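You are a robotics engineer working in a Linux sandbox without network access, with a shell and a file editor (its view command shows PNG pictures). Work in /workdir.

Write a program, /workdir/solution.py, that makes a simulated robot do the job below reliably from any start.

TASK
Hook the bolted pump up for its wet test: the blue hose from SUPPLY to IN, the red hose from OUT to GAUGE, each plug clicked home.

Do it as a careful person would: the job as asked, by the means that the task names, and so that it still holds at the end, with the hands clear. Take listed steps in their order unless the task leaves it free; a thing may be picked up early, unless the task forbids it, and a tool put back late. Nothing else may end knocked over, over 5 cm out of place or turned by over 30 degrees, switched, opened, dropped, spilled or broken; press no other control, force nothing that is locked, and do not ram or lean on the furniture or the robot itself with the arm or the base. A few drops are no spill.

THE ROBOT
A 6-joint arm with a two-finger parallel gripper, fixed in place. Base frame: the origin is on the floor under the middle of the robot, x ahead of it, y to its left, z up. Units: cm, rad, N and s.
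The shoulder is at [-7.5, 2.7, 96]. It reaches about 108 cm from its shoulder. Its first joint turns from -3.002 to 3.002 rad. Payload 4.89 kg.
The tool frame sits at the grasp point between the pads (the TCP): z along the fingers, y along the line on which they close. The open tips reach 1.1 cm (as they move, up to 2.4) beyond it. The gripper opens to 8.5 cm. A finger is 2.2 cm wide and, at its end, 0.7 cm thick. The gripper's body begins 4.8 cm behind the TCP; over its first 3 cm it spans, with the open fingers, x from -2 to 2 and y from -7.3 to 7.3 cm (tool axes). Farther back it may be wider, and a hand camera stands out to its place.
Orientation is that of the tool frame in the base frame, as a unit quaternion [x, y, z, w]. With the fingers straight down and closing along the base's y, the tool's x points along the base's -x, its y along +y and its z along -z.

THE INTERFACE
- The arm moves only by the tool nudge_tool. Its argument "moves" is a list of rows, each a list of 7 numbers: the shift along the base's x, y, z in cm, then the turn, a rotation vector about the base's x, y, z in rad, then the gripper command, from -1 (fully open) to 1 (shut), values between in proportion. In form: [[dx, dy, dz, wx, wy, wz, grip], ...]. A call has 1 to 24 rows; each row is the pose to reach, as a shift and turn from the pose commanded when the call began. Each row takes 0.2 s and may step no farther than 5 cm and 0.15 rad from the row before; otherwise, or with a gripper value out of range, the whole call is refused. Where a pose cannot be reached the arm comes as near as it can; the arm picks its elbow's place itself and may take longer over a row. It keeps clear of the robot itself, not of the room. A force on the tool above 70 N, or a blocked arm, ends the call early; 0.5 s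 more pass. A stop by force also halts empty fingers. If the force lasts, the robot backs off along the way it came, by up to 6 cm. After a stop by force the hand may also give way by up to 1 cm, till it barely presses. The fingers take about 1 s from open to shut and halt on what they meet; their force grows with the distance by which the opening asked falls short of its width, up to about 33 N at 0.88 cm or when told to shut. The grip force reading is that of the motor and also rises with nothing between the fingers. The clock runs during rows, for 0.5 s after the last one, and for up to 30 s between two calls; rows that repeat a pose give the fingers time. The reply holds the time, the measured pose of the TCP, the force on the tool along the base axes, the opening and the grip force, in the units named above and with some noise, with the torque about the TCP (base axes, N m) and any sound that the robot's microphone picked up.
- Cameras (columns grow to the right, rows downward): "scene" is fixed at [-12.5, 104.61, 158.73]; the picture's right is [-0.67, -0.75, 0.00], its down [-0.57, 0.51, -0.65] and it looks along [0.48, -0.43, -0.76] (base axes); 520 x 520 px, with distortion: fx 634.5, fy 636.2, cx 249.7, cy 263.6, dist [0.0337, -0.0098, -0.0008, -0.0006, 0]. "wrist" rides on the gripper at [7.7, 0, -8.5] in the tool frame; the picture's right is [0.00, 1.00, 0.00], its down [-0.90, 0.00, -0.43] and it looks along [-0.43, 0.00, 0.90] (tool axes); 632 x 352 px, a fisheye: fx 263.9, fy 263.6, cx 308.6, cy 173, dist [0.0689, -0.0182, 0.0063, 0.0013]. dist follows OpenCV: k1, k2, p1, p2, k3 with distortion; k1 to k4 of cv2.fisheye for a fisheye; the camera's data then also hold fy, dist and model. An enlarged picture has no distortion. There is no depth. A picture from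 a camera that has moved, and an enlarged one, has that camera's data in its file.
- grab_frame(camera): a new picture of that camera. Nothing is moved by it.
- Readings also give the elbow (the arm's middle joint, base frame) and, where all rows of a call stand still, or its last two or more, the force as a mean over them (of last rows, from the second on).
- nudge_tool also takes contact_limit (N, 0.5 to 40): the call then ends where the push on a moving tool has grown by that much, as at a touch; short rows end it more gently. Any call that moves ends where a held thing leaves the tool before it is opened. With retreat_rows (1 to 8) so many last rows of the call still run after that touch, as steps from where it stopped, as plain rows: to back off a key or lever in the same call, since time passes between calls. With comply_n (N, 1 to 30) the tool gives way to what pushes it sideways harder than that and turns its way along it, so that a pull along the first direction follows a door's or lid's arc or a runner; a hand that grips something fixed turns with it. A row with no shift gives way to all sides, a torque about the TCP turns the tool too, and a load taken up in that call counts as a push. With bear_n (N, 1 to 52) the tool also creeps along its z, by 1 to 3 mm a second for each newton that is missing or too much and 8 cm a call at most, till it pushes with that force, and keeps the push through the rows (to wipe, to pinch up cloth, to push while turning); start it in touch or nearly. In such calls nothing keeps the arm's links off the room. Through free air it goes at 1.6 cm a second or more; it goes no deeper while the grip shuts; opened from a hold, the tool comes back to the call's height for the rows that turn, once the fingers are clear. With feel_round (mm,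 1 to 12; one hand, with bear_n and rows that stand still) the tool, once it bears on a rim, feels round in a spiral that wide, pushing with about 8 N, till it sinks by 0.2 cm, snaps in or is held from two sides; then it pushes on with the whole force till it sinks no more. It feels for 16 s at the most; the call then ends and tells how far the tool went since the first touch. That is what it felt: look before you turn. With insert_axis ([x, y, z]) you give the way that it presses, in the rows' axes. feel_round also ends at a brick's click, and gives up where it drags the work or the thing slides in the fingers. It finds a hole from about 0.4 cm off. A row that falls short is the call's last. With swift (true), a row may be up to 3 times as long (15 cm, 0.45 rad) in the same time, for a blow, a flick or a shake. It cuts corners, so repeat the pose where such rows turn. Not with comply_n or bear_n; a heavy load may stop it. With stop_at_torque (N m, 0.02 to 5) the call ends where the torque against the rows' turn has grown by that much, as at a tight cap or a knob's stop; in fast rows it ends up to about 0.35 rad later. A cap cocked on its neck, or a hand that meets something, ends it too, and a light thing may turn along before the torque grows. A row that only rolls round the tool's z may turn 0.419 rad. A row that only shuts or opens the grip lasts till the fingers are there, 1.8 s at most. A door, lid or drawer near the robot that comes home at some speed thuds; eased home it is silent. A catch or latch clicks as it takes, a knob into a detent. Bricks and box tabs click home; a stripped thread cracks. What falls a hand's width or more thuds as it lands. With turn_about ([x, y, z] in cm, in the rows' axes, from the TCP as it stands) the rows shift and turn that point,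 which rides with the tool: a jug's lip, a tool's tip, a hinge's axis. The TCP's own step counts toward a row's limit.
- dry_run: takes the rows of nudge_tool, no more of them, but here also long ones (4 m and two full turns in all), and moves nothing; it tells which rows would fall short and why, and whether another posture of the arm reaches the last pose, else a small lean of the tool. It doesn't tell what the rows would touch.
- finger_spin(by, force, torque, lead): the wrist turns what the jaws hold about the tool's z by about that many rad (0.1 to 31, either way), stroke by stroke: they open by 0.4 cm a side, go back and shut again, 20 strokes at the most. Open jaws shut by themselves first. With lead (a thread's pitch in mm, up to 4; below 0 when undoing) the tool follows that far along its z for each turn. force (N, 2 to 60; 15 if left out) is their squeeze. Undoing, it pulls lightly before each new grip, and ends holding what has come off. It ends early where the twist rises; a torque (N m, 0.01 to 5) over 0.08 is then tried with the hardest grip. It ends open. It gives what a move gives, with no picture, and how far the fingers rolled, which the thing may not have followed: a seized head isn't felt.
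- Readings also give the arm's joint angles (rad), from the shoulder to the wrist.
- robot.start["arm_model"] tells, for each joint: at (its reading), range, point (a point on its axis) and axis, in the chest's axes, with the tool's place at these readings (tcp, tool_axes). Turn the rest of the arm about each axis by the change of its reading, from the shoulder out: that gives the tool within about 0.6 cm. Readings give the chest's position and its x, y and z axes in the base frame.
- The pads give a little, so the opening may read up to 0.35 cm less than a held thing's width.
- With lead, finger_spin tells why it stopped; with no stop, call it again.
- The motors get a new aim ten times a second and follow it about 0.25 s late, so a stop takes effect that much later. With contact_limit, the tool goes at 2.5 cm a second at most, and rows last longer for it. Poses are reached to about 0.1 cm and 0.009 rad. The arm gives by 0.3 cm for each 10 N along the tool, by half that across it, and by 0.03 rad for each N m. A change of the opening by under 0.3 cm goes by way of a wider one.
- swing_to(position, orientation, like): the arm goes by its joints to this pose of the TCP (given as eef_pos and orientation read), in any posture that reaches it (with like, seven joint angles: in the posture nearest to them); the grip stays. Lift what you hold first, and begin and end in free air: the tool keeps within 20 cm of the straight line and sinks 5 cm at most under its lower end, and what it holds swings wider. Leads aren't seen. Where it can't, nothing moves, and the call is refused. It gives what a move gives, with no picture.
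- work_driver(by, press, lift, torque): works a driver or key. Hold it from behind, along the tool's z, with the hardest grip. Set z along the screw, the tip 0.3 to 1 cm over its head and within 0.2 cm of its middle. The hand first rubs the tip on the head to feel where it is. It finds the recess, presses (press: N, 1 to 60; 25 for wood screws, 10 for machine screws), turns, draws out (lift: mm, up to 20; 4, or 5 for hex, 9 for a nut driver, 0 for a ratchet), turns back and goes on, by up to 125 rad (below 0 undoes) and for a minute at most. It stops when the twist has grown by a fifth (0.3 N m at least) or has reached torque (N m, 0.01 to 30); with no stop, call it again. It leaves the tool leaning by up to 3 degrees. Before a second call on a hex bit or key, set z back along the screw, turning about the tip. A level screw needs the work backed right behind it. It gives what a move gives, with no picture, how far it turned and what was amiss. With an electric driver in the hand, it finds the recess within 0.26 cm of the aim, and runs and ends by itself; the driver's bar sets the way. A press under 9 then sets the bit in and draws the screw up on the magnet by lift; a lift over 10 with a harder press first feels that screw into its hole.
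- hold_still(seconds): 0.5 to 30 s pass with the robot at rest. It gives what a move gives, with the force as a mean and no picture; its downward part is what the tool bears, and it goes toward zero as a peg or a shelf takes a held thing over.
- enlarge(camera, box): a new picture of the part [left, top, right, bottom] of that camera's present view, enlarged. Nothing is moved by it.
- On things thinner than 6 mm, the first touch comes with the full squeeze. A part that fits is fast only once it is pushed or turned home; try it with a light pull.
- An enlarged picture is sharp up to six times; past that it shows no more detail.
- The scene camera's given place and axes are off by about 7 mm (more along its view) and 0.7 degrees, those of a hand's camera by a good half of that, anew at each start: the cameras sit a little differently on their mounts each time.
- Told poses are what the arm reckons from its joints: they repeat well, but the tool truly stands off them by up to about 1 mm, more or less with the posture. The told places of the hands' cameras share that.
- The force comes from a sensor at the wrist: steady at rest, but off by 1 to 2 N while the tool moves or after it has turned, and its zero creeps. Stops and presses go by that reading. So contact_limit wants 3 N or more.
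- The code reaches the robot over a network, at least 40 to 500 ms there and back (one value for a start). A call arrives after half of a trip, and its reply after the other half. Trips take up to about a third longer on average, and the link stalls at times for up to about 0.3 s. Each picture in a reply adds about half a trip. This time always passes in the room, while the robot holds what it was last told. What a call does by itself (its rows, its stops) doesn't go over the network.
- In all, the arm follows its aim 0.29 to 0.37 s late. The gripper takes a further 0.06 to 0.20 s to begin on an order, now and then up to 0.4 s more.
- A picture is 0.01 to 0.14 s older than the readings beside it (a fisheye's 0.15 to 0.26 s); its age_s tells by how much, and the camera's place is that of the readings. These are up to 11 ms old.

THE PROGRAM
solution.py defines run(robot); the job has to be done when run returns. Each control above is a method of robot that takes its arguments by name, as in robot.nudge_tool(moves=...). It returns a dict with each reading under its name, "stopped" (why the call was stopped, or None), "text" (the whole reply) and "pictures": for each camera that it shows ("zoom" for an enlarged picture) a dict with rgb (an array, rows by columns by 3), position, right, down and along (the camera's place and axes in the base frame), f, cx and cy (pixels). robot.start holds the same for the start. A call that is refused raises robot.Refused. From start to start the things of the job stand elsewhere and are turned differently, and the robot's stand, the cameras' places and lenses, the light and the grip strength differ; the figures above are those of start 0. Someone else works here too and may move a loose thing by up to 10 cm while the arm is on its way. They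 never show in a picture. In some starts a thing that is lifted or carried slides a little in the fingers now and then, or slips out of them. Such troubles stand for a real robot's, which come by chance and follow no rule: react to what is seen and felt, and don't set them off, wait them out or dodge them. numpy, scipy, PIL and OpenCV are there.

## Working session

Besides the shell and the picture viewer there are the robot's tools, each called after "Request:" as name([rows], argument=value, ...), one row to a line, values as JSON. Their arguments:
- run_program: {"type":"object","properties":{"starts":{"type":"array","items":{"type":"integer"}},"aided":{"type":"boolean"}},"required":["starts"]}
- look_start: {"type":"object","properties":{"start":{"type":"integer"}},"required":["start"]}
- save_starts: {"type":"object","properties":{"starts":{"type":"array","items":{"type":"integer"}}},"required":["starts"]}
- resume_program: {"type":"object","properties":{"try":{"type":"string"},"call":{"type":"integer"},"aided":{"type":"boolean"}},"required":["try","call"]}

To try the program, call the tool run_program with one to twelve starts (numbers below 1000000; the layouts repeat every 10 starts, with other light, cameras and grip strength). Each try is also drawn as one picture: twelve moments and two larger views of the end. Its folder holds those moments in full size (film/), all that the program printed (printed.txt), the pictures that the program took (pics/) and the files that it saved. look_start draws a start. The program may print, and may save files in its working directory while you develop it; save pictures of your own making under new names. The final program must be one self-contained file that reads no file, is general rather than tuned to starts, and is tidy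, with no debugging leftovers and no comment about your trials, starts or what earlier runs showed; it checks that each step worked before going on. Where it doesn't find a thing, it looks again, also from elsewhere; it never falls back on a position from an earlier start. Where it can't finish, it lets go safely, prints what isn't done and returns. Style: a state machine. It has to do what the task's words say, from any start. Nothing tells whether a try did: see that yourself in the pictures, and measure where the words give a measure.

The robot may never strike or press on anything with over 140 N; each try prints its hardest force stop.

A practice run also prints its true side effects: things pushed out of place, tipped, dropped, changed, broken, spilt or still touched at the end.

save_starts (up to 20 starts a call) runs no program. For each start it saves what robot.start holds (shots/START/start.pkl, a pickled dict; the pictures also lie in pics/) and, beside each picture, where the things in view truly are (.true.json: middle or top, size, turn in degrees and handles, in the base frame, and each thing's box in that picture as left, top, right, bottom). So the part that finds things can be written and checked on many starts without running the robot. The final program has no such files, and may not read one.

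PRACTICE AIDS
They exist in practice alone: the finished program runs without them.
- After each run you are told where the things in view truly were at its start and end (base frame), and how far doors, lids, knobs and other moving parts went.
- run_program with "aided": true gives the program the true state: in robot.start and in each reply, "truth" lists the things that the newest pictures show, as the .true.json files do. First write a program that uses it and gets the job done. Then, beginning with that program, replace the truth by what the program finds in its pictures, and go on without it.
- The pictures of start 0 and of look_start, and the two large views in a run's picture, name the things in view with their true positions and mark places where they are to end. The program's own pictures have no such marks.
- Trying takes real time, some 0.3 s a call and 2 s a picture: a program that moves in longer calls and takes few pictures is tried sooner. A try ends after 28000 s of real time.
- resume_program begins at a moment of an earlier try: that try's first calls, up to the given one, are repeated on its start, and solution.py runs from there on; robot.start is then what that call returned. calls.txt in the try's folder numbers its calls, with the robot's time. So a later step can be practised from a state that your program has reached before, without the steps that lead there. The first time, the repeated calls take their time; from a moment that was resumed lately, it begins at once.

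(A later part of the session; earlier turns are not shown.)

```bash
cd /workdir; cat > lg.sh <<'E'
#!/bin/bash
grep -v "follow None None" runs/0$1_start$2/dev.txt | grep -v -E "find#[0-9]+ [0-9] *(\[[^]]*\]\[[^]]*\])?$|ends None|hose#" | sed -n '/release/,$p' | cut -c1-170 | sed -n "${3:-1},${4:-60}p"
E
chmod +x lg.sh; echo == 1031; ./lg.sh 67 1031 1 62; echo == 1001; ./lg.sh 67 1001 1 32
```

```text
== 1031
[127.1] release ('blue', 'SUPPLY')
[131.0] find ('blue', 'IN')
    find#5 2 [41.01 37.18 86.12][-0.03 -0.02 -1.  ] [44.41 44.2  76.83][ 0.14 -0.32 -0.93]
[137.8] inspect ('blue', 'IN')
    fit#6 [44.36 44.28 76.67] [ 0.12 -0.34 -0.93] d [-0.05  0.08 -0.16] shares [1.   0.74]
    plan cost 2.52 lean 55 tool [-0.76 -0.38 -0.53] az 50 1.0 None cpu 11.9
[152.8] grip ('blue', 'IN')
    fit#7 [44.42 44.26 76.6 ] [ 0.11 -0.34 -0.93] d [ 0.06 -0.02 -0.07] shares [1.   0.77 1.  ]
    held [ 0.17 -0.    2.  ] [0.82 0.   0.58] w 1.56
[176.6] carry ('blue', 'IN')
    travel by joints with the plug
    travel by joints with the plug
[189.2] align ('blue', 'IN')
    held#8 [ 0.33 -0.02  2.3 ] lean 54.1 share 1.00 w 1.56
    held#9 [ 0.3  -0.03  2.29] lean 54.6 share 1.00 w 1.56
[194.7] enter ('blue', 'IN')
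[201.5] push ('blue', 'IN')
    follow None snap F [-0.09  0.39 12.96] w 1.56 h 0.01
[204.1] tug ('blue', 'IN')
[214.6] release ('blue', 'IN')
[218.5] find ('red', 'OUT')
    follow row 4: the force on the tool passed its li None F [ 22.3   2.6 -16.4] w 3.96 
FIND: a move was stopped: stopped in row 4: the force on the tool passed its limit at 100 N (the readings are from after the stop); the commanded pose is now the measured
[221.3] recover ('red', 'OUT')
    follow None pop F [ 2.6 -0.8 -1.5] w 4.25 
[227.2] verify ('red', 'OUT')
[227.2] find ('red', 'OUT')
    follow None thud F [2.29 1.74 2.12] w 4.25 
    find#10 2 [22.72 62.68 74.7 ][ 0.39 -0.92  0.  ] [30.01 65.85 74.76][ 0.4  -0.92 -0.03]
[234.7] inspect ('red', 'OUT')
    fit#11 [30.09 65.82 74.75] [ 0.4  -0.92  0.  ] d [ 0.08 -0.03 -0.01] shares [0.85 0.93]
    plan cost 0.40 lean 55 tool [ 0.24 -0.53 -0.82] az 40 1.0 None cpu 5.2
[246.5] grip ('red', 'OUT')
    fit#12 [30.09 65.82 74.76] [ 0.4  -0.92  0.  ] d [-0.   -0.01  0.01] shares [1. 1. 1.]
    held [-0.06  0.    2.36] [ 0.82 -0.    0.57] w 1.8
[259.4] carry ('red', 'OUT')
    follow row 9: the held thing left the tool; the c None F [ 0.1 -0.6  0. ] w 0.0 h 2.01
CARRY: a move was stopped: stopped in row 9: the held thing left the tool; the commanded pose is now the measured one
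[263.2] recover ('red', 'OUT')
[267.1] verify ('red', 'OUT')
[267.1] find ('red', 'OUT')
    find#13 2 [30.01 65.07 74.76][ 0.29 -0.96 -0.01] [22.86 62.64 74.68][ 0.32 -0.95 -0.01]
[274.1] inspect ('red', 'OUT')
    fit#14 [30.07 65.05 74.73] [ 0.29 -0.96  0.01] d [ 0.06 -0.02 -0.02] shares [0.89 0.98]
    plan cost 0.41 lean 55 tool [ 0.18 -0.55 -0.82] az 40 1.0 None cpu 5.4
[285.5] grip ('red', 'OUT')
    fit#15 [30.07 65.04 74.74] [ 0.29 -0.96  0.01] d [-0.01 -0.01  0.01] shares [1.   0.98 1.  ]
    held [-0.04  0.    2.35] [ 0.82 -0.    0.57] w 1.8
[299.0] carry ('red', 'OUT')
[309.6] align ('red', 'OUT')
    held#16 [-0.04 -0.03  2.34] lean 58.5 share 1.00 w 1.8
    held#17 [-0.   -0.03  2.32] lean 58.8 share 1.00 w 1.8
[315.4] enter ('red', 'OUT')
[321.6] push ('red', 'OUT')
    follow None snap F [-0.64 -1.94 12.28] w 1.8 h 0.06
[324.3] tug ('red', 'OUT')
[335.1] release ('red', 'OUT')
[338.8] find ('red', 'GAUGE')
    find#18 2 [40.92 67.81 86.08][-0.07 -0.03 -1.  ] [36.28 74.46 76.85][ 0.14 -0.21 -0.97]
[345.0] inspect ('red', 'GAUGE')
    fit#19 [36.29 74.53 76.71] [ 0.14 -0.19 -0.97] d [ 0.01  0.07 -0.14] shares [0.98 0.98]
    plan cost 0.04 lean 50 tool [ 0.64  0.41 -0.65] az 10 -1.0 None cpu 3.9
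== 1001
[120.8] release ('blue', 'SUPPLY')
[124.3] find ('blue', 'IN')
    find#5 2 [40.95 37.3  86.07][-0.02 -0.02 -1.  ] [44.35 44.45 76.7 ][ 0.1  -0.34 -0.94]
[130.6] inspect ('blue', 'IN')
    fit#6 [44.43 44.37 76.58] [ 0.03 -0.36 -0.93] d [ 0.08 -0.08 -0.12] shares [0.98 0.72]
    plan cost 3.14 lean 45 tool [-0.72 -0.41 -0.56] az -5 1.0 None cpu 10.4
[143.8] grip ('blue', 'IN')
    fit#7 [44.42 44.37 76.59] [ 0.05 -0.36 -0.93] d [-0.02  0.    0.01] shares [0.95 0.68 0.72]
    held [-0.01  0.    2.32] [0.71 0.01 0.71] w 1.8
[166.4] carry ('blue', 'IN')
    travel by joints with the plug
    travel by joints with the plug
[180.1] align ('blue', 'IN')
    held#8 [-0.12  0.05  2.26] lean 44.7 share 0.88 w 1.59
    held#9 [-0.14 -0.05  2.26] lean 45.4 share 0.91 w 1.59
[184.9] enter ('blue', 'IN')
    follow row 17: the force on the tool changed by a pop F [0.7 1.  1. ] w 1.59 h 1.24
    follow row 2: it sank and bears again, or is held None F [0.12 0.32 6.91] w 1.56 h 0.32
[199.6] push ('blue', 'IN')
    follow None snap F [ 1.62 -0.66 14.63] w 1.56 h -0.14
[203.6] tug ('blue', 'IN')
[212.6] release ('blue', 'IN')
[216.2] find ('red', 'OUT')
    find#11 3 [22.49 62.64 74.88][ 0.39 -0.92  0.06] [30.01 65.63 74.88][ 0.45 -0.88 -0.15]
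[227.3] inspect ('red', 'OUT')
    fit#12 [30.12 65.74 74.73] [ 0.44 -0.88 -0.18] d [ 0.11  0.11 -0.15] shares [0.73 0.95]
    plan cost 0.40 lean 55 tool [ 0.2  -0.37 -0.91] az 40 1.0 None cpu 6.2
[240.1] grip ('red', 'OUT')
    fit#13 [30.11 65.8  74.62] [ 0.41 -0.91 -0.  ] d [-0.02  0.07 -0.11] shares [0.72 0.93 0.8 ]
GRIP: the fingers hold no plug: they are 2.13 cm apart
[253.1] recover ('red', 'OUT')
[257.8] verify ('red', 'OUT')
```

```bash
cd /workdir && echo == 1011; ./lg.sh 67 1011 1 24; echo == 71; ./lg.sh 67 71 1 42; echo == 1041; grep -B14 "gave way" runs/067_start1041/dev.txt | cut -c1-150
```

```text
== 1011
[128.4] release ('blue', 'SUPPLY')
[132.0] find ('blue', 'IN')
    find#6 3 [41.09 37.22 86.12][-0.05 -0.01 -1.  ] [44.59 44.16 76.75][-0.09 -0.35 -0.93]
[141.9] inspect ('blue', 'IN')
    fit#7 [44.59 44.25 76.68] [-0.07 -0.34 -0.94] d [ 0.    0.09 -0.08] shares [0.96 0.83]
    plan cost 2.41 lean 55 tool [ 0.8  -0.32 -0.51] az 35 -1.0 None cpu 11.9
[156.2] grip ('blue', 'IN')
    fit#8 [44.66 44.26 76.61] [-0.09 -0.34 -0.93] d [ 0.06  0.01 -0.07] shares [0.96 0.83 0.87]
GRIP: the fingers hold no plug: they are 2.04 cm apart
[171.3] recover ('blue', 'IN')
[177.4] verify ('blue', 'IN')
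    fit#9 [41.17 37.34 86.07] [-0.03 -0.01 -1.  ] d [ 0.15  0.07 -0.02] shares [0.97]
[181.2] find ('blue', 'IN')
    find#10 2 [41.12 37.23 86.13][-0.02 -0.01 -1.  ] [44.55 44.28 76.74][ 0.08 -0.34 -0.94]
[186.6] inspect ('blue', 'IN')
    fit#11 [44.37 44.32 76.68] [ 0.02 -0.36 -0.93] d [-0.18  0.04 -0.06] shares [0.88 0.6 ]
    plan cost 2.02 lean 50 tool [ 0.81 -0.29 -0.5 ] az 20 -1.0 None cpu 11.4
[199.5] grip ('blue', 'IN')
    fit#12 [44.38 44.3  76.66] [ 0.02 -0.37 -0.93] d [ 0.02 -0.01 -0.02] shares [0.85 0.64 0.66]
GRIP: the fingers hold no plug: they are 2.04 cm apart
[213.6] recover ('blue', 'IN')
[219.3] verify ('blue', 'IN')
    fit#13 [41.21 37.33 86.05] [-0.04 -0.01 -1.  ] d [ 0.18  0.06 -0.04] shares [0.97]
[223.1] find ('blue', 'IN')
== 71
[130.8] release ('blue', 'SUPPLY')
[134.8] find ('blue', 'IN')
    find#6 3 [45.08 42.52 77.12][-0.01 -0.44 -0.9 ] [41.06 37.25 86.06][-0.03 -0.03 -1.  ]
[145.2] inspect ('blue', 'IN')
[145.2] swivel ('blue', 'IN')
[175.3] find ('blue', 'IN')
    find#8 3 [40.9  37.26 86.09][-0.04 -0.04 -1.  ] [39.56 42.38 77.03][ 0.49 -0.15 -0.86]
[186.5] inspect ('blue', 'IN')
[186.5] swivel ('blue', 'IN')
[186.5] fetch ('blue', 'IN')
    fetch plan (array([35.47, 43.22, 82.03]), array([ 0.87, -0.05, -0.49])) [[35.0, 43.0, 92.0], [32.0, 44.0, 92.0], [32.0, 44.0, 84.0], [32.0, 44.0, 82.0]] cpu 0.5
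[256.4] verify ('blue', 'IN')
    fit#10 [41.07 37.36 86.11] [ 0.02  0.01 -1.  ] d [0.03 0.04 0.03] shares [0.97]
[291.4] find ('blue', 'IN')
    find#12 3 [40.98 37.24 86.08][ 0.01 -0.04 -1.  ] [36.54 43.14 76.65][ 0.37 -0.12 -0.92]
[304.1] inspect ('blue', 'IN')
    fit#13 [36.56 43.25 76.62] [ 0.39 -0.07 -0.92] d [ 0.02  0.11 -0.03] shares [1.   0.96]
    plan cost 0.80 lean 45 tool [ 0.63  0.57 -0.53] az -10 -1.0 None cpu 8.2
[323.0] grip ('blue', 'IN')
    fit#14 [36.54 43.27 76.63] [ 0.39 -0.08 -0.92] d [-0.02  0.02  0.02] shares [1.   0.96 0.98]
    follow the arm fell short None F [-0.3  0.1 -0.6] w 4.23 
    TEXT time_s: 332.5 | eef_pos: [31.46, 39.62, 81.15] | orientation: [-0.585, 0.653, -0.001, 0.482] | force: [-0.3, 0.1, -0.6] | ft_torque: [0.04, -0.1, -0.03] | grippe
    goal [35.26 42.19 77.74] [ 0.68  0.98  2.47  4.46  1.53 -0.76] now [ 0.7   0.91  2.61  4.52  1.54 -0.75] rows 12
GRIP: the fingers met something on their way in
[332.5] recover ('blue', 'IN')
[335.4] verify ('blue', 'IN')
    fit#15 [41.23 37.37 86.  ] [-0.03 -0.02 -1.  ] d [ 0.18  0.06 -0.08] shares [0.97]
[339.9] find ('blue', 'IN')
    find#16 2 [40.98 37.24 86.08][-0.03 -0.05 -1.  ] [36.5  43.14 76.75][ 0.39 -0.11 -0.91]
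[347.8] inspect ('blue', 'IN')
    fit#17 [36.58 43.26 76.59] [ 0.39 -0.07 -0.92] d [ 0.07  0.12 -0.15] shares [1.   0.96]
    plan cost 0.78 lean 45 tool [ 0.63  0.56 -0.53] az -10 -1.0 None cpu 7.4
[363.6] grip ('blue', 'IN')
    fit#18 [36.57 43.27 76.59] [ 0.39 -0.08 -0.92] d [-0.01  0.01  0.  ] shares [1.   0.96 0.98]
    follow the arm fell short None F [ 0.3 -0.1  0.3] w 4.23 
    TEXT time_s: 373.0 | eef_pos: [31.46, 39.45, 81.2] | orientation: [-0.582, 0.653, 0.002, 0.484] | force: [0.3, -0.1, 0.3] | ft_torque: [0.0, 0.06, 0.04] | gripper_wid
    goal [35.3  42.19 77.71] [ 0.68  0.98  2.47  4.46  1.53 -0.75] now [ 0.69  0.92  2.61  4.54  1.54 -0.75] rows 12
GRIP: the fingers met something on their way in
[373.0] recover ('blue', 'IN')
[376.0] verify ('blue', 'IN')
    fit#19 [41.24 37.37 85.98] [-0.03 -0.02 -1.  ] d [ 0.2   0.05 -0.09] shares [0.97]
[380.4] find ('blue', 'IN')
== 1041
    follow row 2: it sank and bears again, or is held None F [ 0.18 -0.28  6.62] w 1.56 h -0.06
    follow None None F [ 1.   0.2 -0.1] w 1.56 h -0.02
[210.0] push ('blue', 'IN')
    follow None None F [-1.22  1.   10.56] w 1.56 h -0.06
    follow None None F [-0.46 -0.98 15.19] w 1.56 h -0.06
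    follow None None F [-1.99 -0.14 21.34] w 1.56 h -0.08
    follow None None F [-0.52 -1.17 25.02] w 1.56 h -0.13
[216.9] tug ('blue', 'IN')
    follow None None F [2.7  0.91 1.34] w 1.56 h -0.12
    follow None None F [ 2.19 -0.88 -0.17] w 1.56 h -0.01
    follow None None F [ 0.52  0.19 -0.39] w 1.56 h 0.07
    follow None None F [-0.11  0.28 -0.47] w 1.56 h 0.17
    follow None None F [-0.09  0.45 -0.29] w 1.56 h 0.26
    follow None None F [ 0.21  0.68 -0.64] w 1.56 h 0.49
the plug gave way to a light pull; trying again
```

```bash
cd /workdir && wc -l src/*.py && cat src/a_head.py src/e_world.py
```

```text
  113 src/a_head.py
   63 src/b_view.py
  117 src/c_sockets.py
  310 src/d_plugs.py
  144 src/e_world.py
  204 src/f_hand.py
  354 src/g_plan.py
  476 src/h_job.py
 1781 total
"""Hook the pump up for its wet test: blue hose SUPPLY to IN, red hose OUT to GAUGE.

Units are cm, rad, N and s.  A pose is a pair (position, rotation matrix) in the base frame.
"""
import itertools
from collections import Counter, namedtuple
from enum import Enum, auto

import cv2
import numpy as np
from scipy import ndimage
from scipy.optimize import least_squares
from scipy.spatial import KDTree
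from scipy.spatial.transform import Rotation

UP = np.array([0.0, 0.0, 1.0])

# The job, and the sockets from right to left as the hook-up chart draws them.
STEPS = (("blue", "SUPPLY"), ("blue", "IN"), ("red", "OUT"), ("red", "GAUGE"))
SOCKET_NAMES = ("RETURN", "SUPPLY", "IN", "OUT", "GAUGE", "DRAIN")

# Sizes of the parts.
USUAL_BENCH_HEIGHT = 74.0       # only aims the first pictures; the height is then measured
SOCKET_HEIGHT = 10.85           # rim above the bench
SOCKET_RADIUS = 1.065
MANIFOLD_SPAN, PUMP_SPAN = 7.6, 13.7
HEX_HALF, HEX_RADIUS, HEX_FLAT = 1.3, 0.918, 0.795
NOSE_END, NOSE_RADIUS, NOSE_CHAMFER = 2.7, 0.4, 0.12    # ends count from the middle of the hexagon
FERRULE_END, FERRULE_RADIUS = -2.3, 0.55
HOSE_LENGTH, HOSE_RADIUS = 40.0, 0.4

# Sizes of the robot.
FULL_OPENING, GRIP_OPENING = 8.5, 4.2
FINGER_HALF_WIDTH = 1.1
STAND_RADIUS = 10.0
LEAST_LIFT = ((0.0, 1.2, 2.2, 2.8), (-0.32, -0.2, 0.13, 1.0))      # by first joint's angle, to clear the body
LEAST_STRETCH = ((-20.0, 0.0), (22.2, 15.0))                        # by the wrist's height, to clear the stand
ARM_GIVE = 0.03                 # cm for each newton
PAD_GIVE = 0.03                 # the opening reads this much less than a held plug's width

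LEEWAY = 0.03                   # rad by which a way may pass the joint limits that it was planned within
STAND_OFF = 5.0                 # the fingers wait this far from a plug
HOVER = 3.0                     # a plug waits this far above its seat
ON_RIM = NOSE_END - HEX_HALF    # at this height over its seat a plug's nose meets the socket
ENTERED = 1.1                   # and below this it is in the bore
PUSHES = (18, 27, 35, 43)       # ever harder, till a plug clicks
TEST_PULL = 5.0                 # a plug that is home stands this pull
FIRM_PUSH = 35                  # and this sets it right down again afterwards
LEAST_OUTLINE = 0.45            # so much of a plug's outline must show where it is taken to be
MOST_ROUNDS = 14                # of finding and gripping, for each plug
CLICKS = ("snap", "click")

# Where to look for the sockets: a grid about the point that the scene camera is aimed at.
SURVEY_GRID = 12.0 * np.array(list(itertools.product(range(-2, 2), range(-5, 7), [0])))
SURVEY_PICTURES = 30


# ---------------------------------------------------------------- geometry

def unit(v):
    v = np.asarray(v, float)
    return v / np.maximum(np.linalg.norm(v, axis=-1, keepdims=True), 1e-12)


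def length(v):
    return np.linalg.norm(v, axis=-1)


def turn(rotvec):
    return Rotation.from_rotvec(rotvec).as_matrix()


def turn_between(start, end):
    return Rotation.from_matrix(end @ start.T).as_rotvec()


def swing(a, b):
    """The shortest rotation that takes the unit vector a to b."""
    axis = np.cross(a, b)
    return turn(unit(axis) * np.arctan2(length(axis), a @ b))


def angle(a, b):
    return np.arccos(np.clip(unit(a) @ unit(b), -1, 1))


def heading(azimuth, dip=0.0):
    """The unit vector with this compass direction that points down by dip."""
    return np.array([np.cos(azimuth) * np.cos(dip), np.sin(azimuth) * np.cos(dip), -np.sin(dip)])


def azimuth_of(v):
    return np.arctan2(v[1], v[0])


def wrap(a):
    return (a + np.pi) % (2 * np.pi) - np.pi


def frame(z, towards_x):
    """A rotation matrix with this z axis whose x axis leans as near to towards_x as it can."""
    z = unit(z)
    y = unit(np.cross(z, towards_x))
    return np.column_stack([np.cross(y, z), y, z])


def line(start, end, step, turn_step=0.12):
    """Poses along the straight way from start to end, without the start."""
    shift, rotvec = end[0] - start[0], turn_between(start[1], end[1])
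    n = max(1, int(np.ceil(max(length(shift) / step, length(rotvec) / turn_step))))
    return [(start[0] + shift * k / n, turn(rotvec * k / n) @ start[1]) for k in range(1, n + 1)]


# ---------------------------------------------------------------- the bench and the arm as models

# Boxes (from, to) of each unit about the middle of its two sockets: backward, to the left, up from the bench.
MANIFOLD_BOXES = [((-2.8, -9.7, 0), (19.5, 9.7, 0.6)), ((-1.6, -7.4, 0), (1.6, 7.4, 8.8))]
TANK_BOXES = MANIFOLD_BOXES + [((4.8, -7.2, 0), (19.5, 7.2, 17.5)), ((10.0, -2.3, 0), (14.8, 2.3, 19.2))]
STAND_BOXES = MANIFOLD_BOXES + [((0.0, -4.5, 0), (14.0, 4.5, 5.0)), ((8.0, -4.5, 0), (9.5, -3.1, 17.0)),
                                ((6.5, -7.5, 15.0), (10.5, -0.1, 22.5))]
PUMP_BOXES = [((-6.2, -11.0, 0), (19.0, 11.0, 0.6)), ((-2.0, -4.5, 0), (17.0, 4.5, 10.0)),
              ((-1.4, -8.3, 3.5), (1.4, 8.3, 9.0))]
CHART_FOOT, CHART_LEAN, WALL = 22.5, 0.52, 43.0     # how far behind the sockets they stand


class Bench:
    """The sockets, and the fixed things round them as boxes."""

    def __init__(self, sockets):
        self.sockets = sockets
        self.top = np.mean([sockets[name][2] for _, name in STEPS]) - SOCKET_HEIGHT
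        self.left = unit((sockets["GAUGE"] - sockets["SUPPLY"]) * [1, 1, 0])
        self.back = np.cross(self.left, UP)
        self.handy = unit(self.left - self.back)        # the side of a socket where a loose end is easiest to grip
        self.middle = np.append((sockets["IN"] + sockets["OUT"])[:2] / 2, self.top)
        boxes = []
        for k, unit_boxes in enumerate((TANK_BOXES, PUMP_BOXES, STAND_BOXES)):
            a, b = (sockets[name] for name in SOCKET_NAMES[2 * k:2 * k + 2])
            axes = frame(UP, np.cross(b - a, UP))
            origin = np.append((a + b)[:2] / 2, self.top)
            for low, high in np.array(unit_boxes):
                boxes.append((origin + axes @ (low + high) / 2, axes, (high - low) / 2))
            boxes += [(p - 1.5 * UP, axes, np.array([1.0, 1.0, 1.5])) for p in (a, b)]
        centres, axes, self.halves = map(np.array, zip(*boxes))
        self.axes = np.hstack(axes)
        self.centres = np.einsum("ni,nij->nj", centres, axes)

    def distance(self, points):
        """From each point to the nearest fixed surface; below zero inside."""
        beyond = np.abs((points @ self.axes).reshape(-1, *self.centres.shape) - self.centres) - self.halves
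        to_boxes = length(np.maximum(beyond, 0)) + np.minimum(beyond.max(-1), 0)
        behind, above = (points - self.middle) @ self.back, points[:, 2] - self.top
        to_chart = (CHART_FOOT - behind) * np.cos(CHART_LEAN) + above * np.sin(CHART_LEAN)
        return np.min([to_boxes.min(-1), above, to_chart, WALL - behind], axis=0)

    def is_open(self, points):
        """Whether a hose could be at these points: outside the fixed things and in front of the chart."""
        return (self.distance(points) > 0.15) & ((points - self.middle) @ self.back < 20)

    def hides(self, point, eye):
        """Whether a fixed thing covers part of a plug at this point."""
        sight = point + unit(eye - point) * np.arange(2.0, length(eye - point), 0.7)[:, None]
        return bool(np.any(self.distance(sight) < np.clip(self.distance(point[None])[0], 0, 0.8)))


def finger_reach(opening):
    """How far the fingertips stand beyond the TCP."""
    return 2.4 - 1.3 * (max(opening - 1.0, 0.0) / 7.5) ** 2.2


def hand_balls(opening):
    """Rows of x, y, z (tool axes) and radius that cover the hand and its camera."""
    tip, gap = finger_reach(opening), opening / 2
    balls = [(0, 0, z, 4.0) for z in (-10, -13, -16, -19, -22, -26)]
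    balls += [(0, y, -6.8, 2.1) for y in (-2, 0, 2)]
    balls += [(-3.8, y, -9.2, 2.0) for y in (-1, 1)]
    balls += [(8.2, 0, -9.6, 2.1), (5.5, 0, -11.3, 1.5)]
    for side in (-1, 1):
        for x in (-1, 1):
            balls += [(x * (FINGER_HALF_WIDTH - 0.1), side * (gap + y), tip - 0.1, 0.1) for y in (0.1, 0.6)]
            balls += [(x * 0.55, side * (gap + 0.6), tip - z, 0.6) for z in (1.2, 2.4, 3.6)]
        balls += [(0, side * (gap + 1.6), tip - 5.0, 1.5), (0, side * (4.0 + 0.35 * gap), -5.5, 1.7),
                  (0, side * 4.5, -8.0, 1.7)]
    return np.array(balls, float)


def gap_between(balls, others):
    return np.min(length(balls[:, None, :3] - others[:, :3]) - balls[:, None, 3] - others[:, 3], initial=np.inf)


class ArmModel:
    """Kinematics of the six joints, in the elbow-up posture."""

    def __init__(self, start):
        model = start["arm_model"]
        points, axes = np.array(model["point"]), np.array(model["axis"])
        self.base = np.array(start["chest position"]) + points[0]
        self.upper, self.fore = (length(np.cross(points[b] - points[a], axes[1])) for a, b in ((1, 3), (3, 4)))
        self.fore_offset, self.offset = (points[[4, 5]] - points[0]) @ axes[1]
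        self.link = abs((points[6] - points[5]) @ axes[5])
        self.hand = (np.array(model["tcp"]) - points[5]) @ axes[6]
        self.range = np.delete(np.array(model["range"]), 2, axis=0) + [0.17, -0.17]
        self.range[2] = 0.3, 2.74                   # neither stretched out nor folded up
        self.range[4] = 0.3, np.pi - 0.3            # nor with the wrist's axes in line

    def joints(self, pose, leeway=0.0):
        """The joint angles of a pose; None if it is out of reach or too near the robot itself."""
        position, axes = pose
        wrist = position - self.hand * axes[:, 2] - self.base
        if length(wrist[:2]) < self.offset + 12:
            return None
        pan = azimuth_of(wrist) - np.arcsin(self.offset / length(wrist[:2]))
        out, side = heading(pan), heading(pan + np.pi / 2)
        link = unit(np.cross(axes[:, 2], side))
        far, high = (wrist - self.link * link) @ out, (wrist - self.link * link)[2]
        bend = (far ** 2 + high ** 2 - self.upper ** 2 - self.fore ** 2) / (2 * self.upper * self.fore)
        if abs(bend) > 1:
            return None
        elbow = np.arccos(bend)
        lift = np.arctan2(far, high) - np.arctan2(self.fore * np.sin(elbow), self.upper + self.fore * bend)
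        roll = np.arctan2(link @ axes[:, 1], -link @ axes[:, 0])
        q = np.array([pan, lift, elbow, lift + elbow + np.arctan2(link[2], link @ out),
                      angle(axes[:, 2], side), roll])
        in_range = np.all((q > self.range[:, 0] - leeway) & (q < self.range[:, 1] + leeway))
        clear_of_body = (lift > np.interp(abs(pan), *LEAST_LIFT) - leeway
                         and far > np.interp(high, *LEAST_STRETCH) - 20 * leeway)
        return q if in_range and clear_of_body and (q[4] < 1.9 or self.hand_to_forearm(q) > 1 - 10 * leeway) else None

    def hand_to_forearm(self, q):
        forearm, _, hand = self.balls(q, GRIP_OPENING)
        return gap_between(hand, forearm)

    def chain(self, q):
        """Elbow, the three corners of the wrist, and the tool's axes."""
        out, side = heading(q[0]), heading(q[0] + np.pi / 2)
        elbow = self.base + self.fore_offset * side + self.upper * (np.sin(q[1]) * out + np.cos(q[1]) * UP)
        first = elbow + self.fore * (np.sin(q[1] + q[2]) * out + np.cos(q[1] + q[2]) * UP)
        second = first + (self.offset - self.fore_offset) * side
        link = heading(q[0], q[1] + q[2] - q[3])
        z = np.cos(q[4]) * side + np.sin(q[4]) * np.cross(side, link)
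        x = -np.cos(q[5]) * link - np.sin(q[5]) * np.cross(z, link)
        return elbow, first, second, second + self.link * link, frame(z, x)

    def pose(self, q):
        *_, wrist, axes = self.chain(q)
        return wrist + self.hand * axes[:, 2], axes

    def balls(self, q, opening):
        """For the forearm, the wrist and the hand: rows of x, y, z and radius that cover it."""
        elbow, first, second, third, axes = self.chain(q)
        wrist = np.vstack([np.linspace(first - 1.5 * unit(second - first), second, 5),
                           np.linspace(second - 2.5 * unit(third - second), third, 5)])
        hand = hand_balls(opening)
        hand[:, :3] = third + self.hand * axes[:, 2] + hand[:, :3] @ axes.T
        return np.insert(np.linspace(elbow, first, 10), 3, 6.2, axis=1), np.insert(wrist, 3, 4.5, axis=1), hand
```

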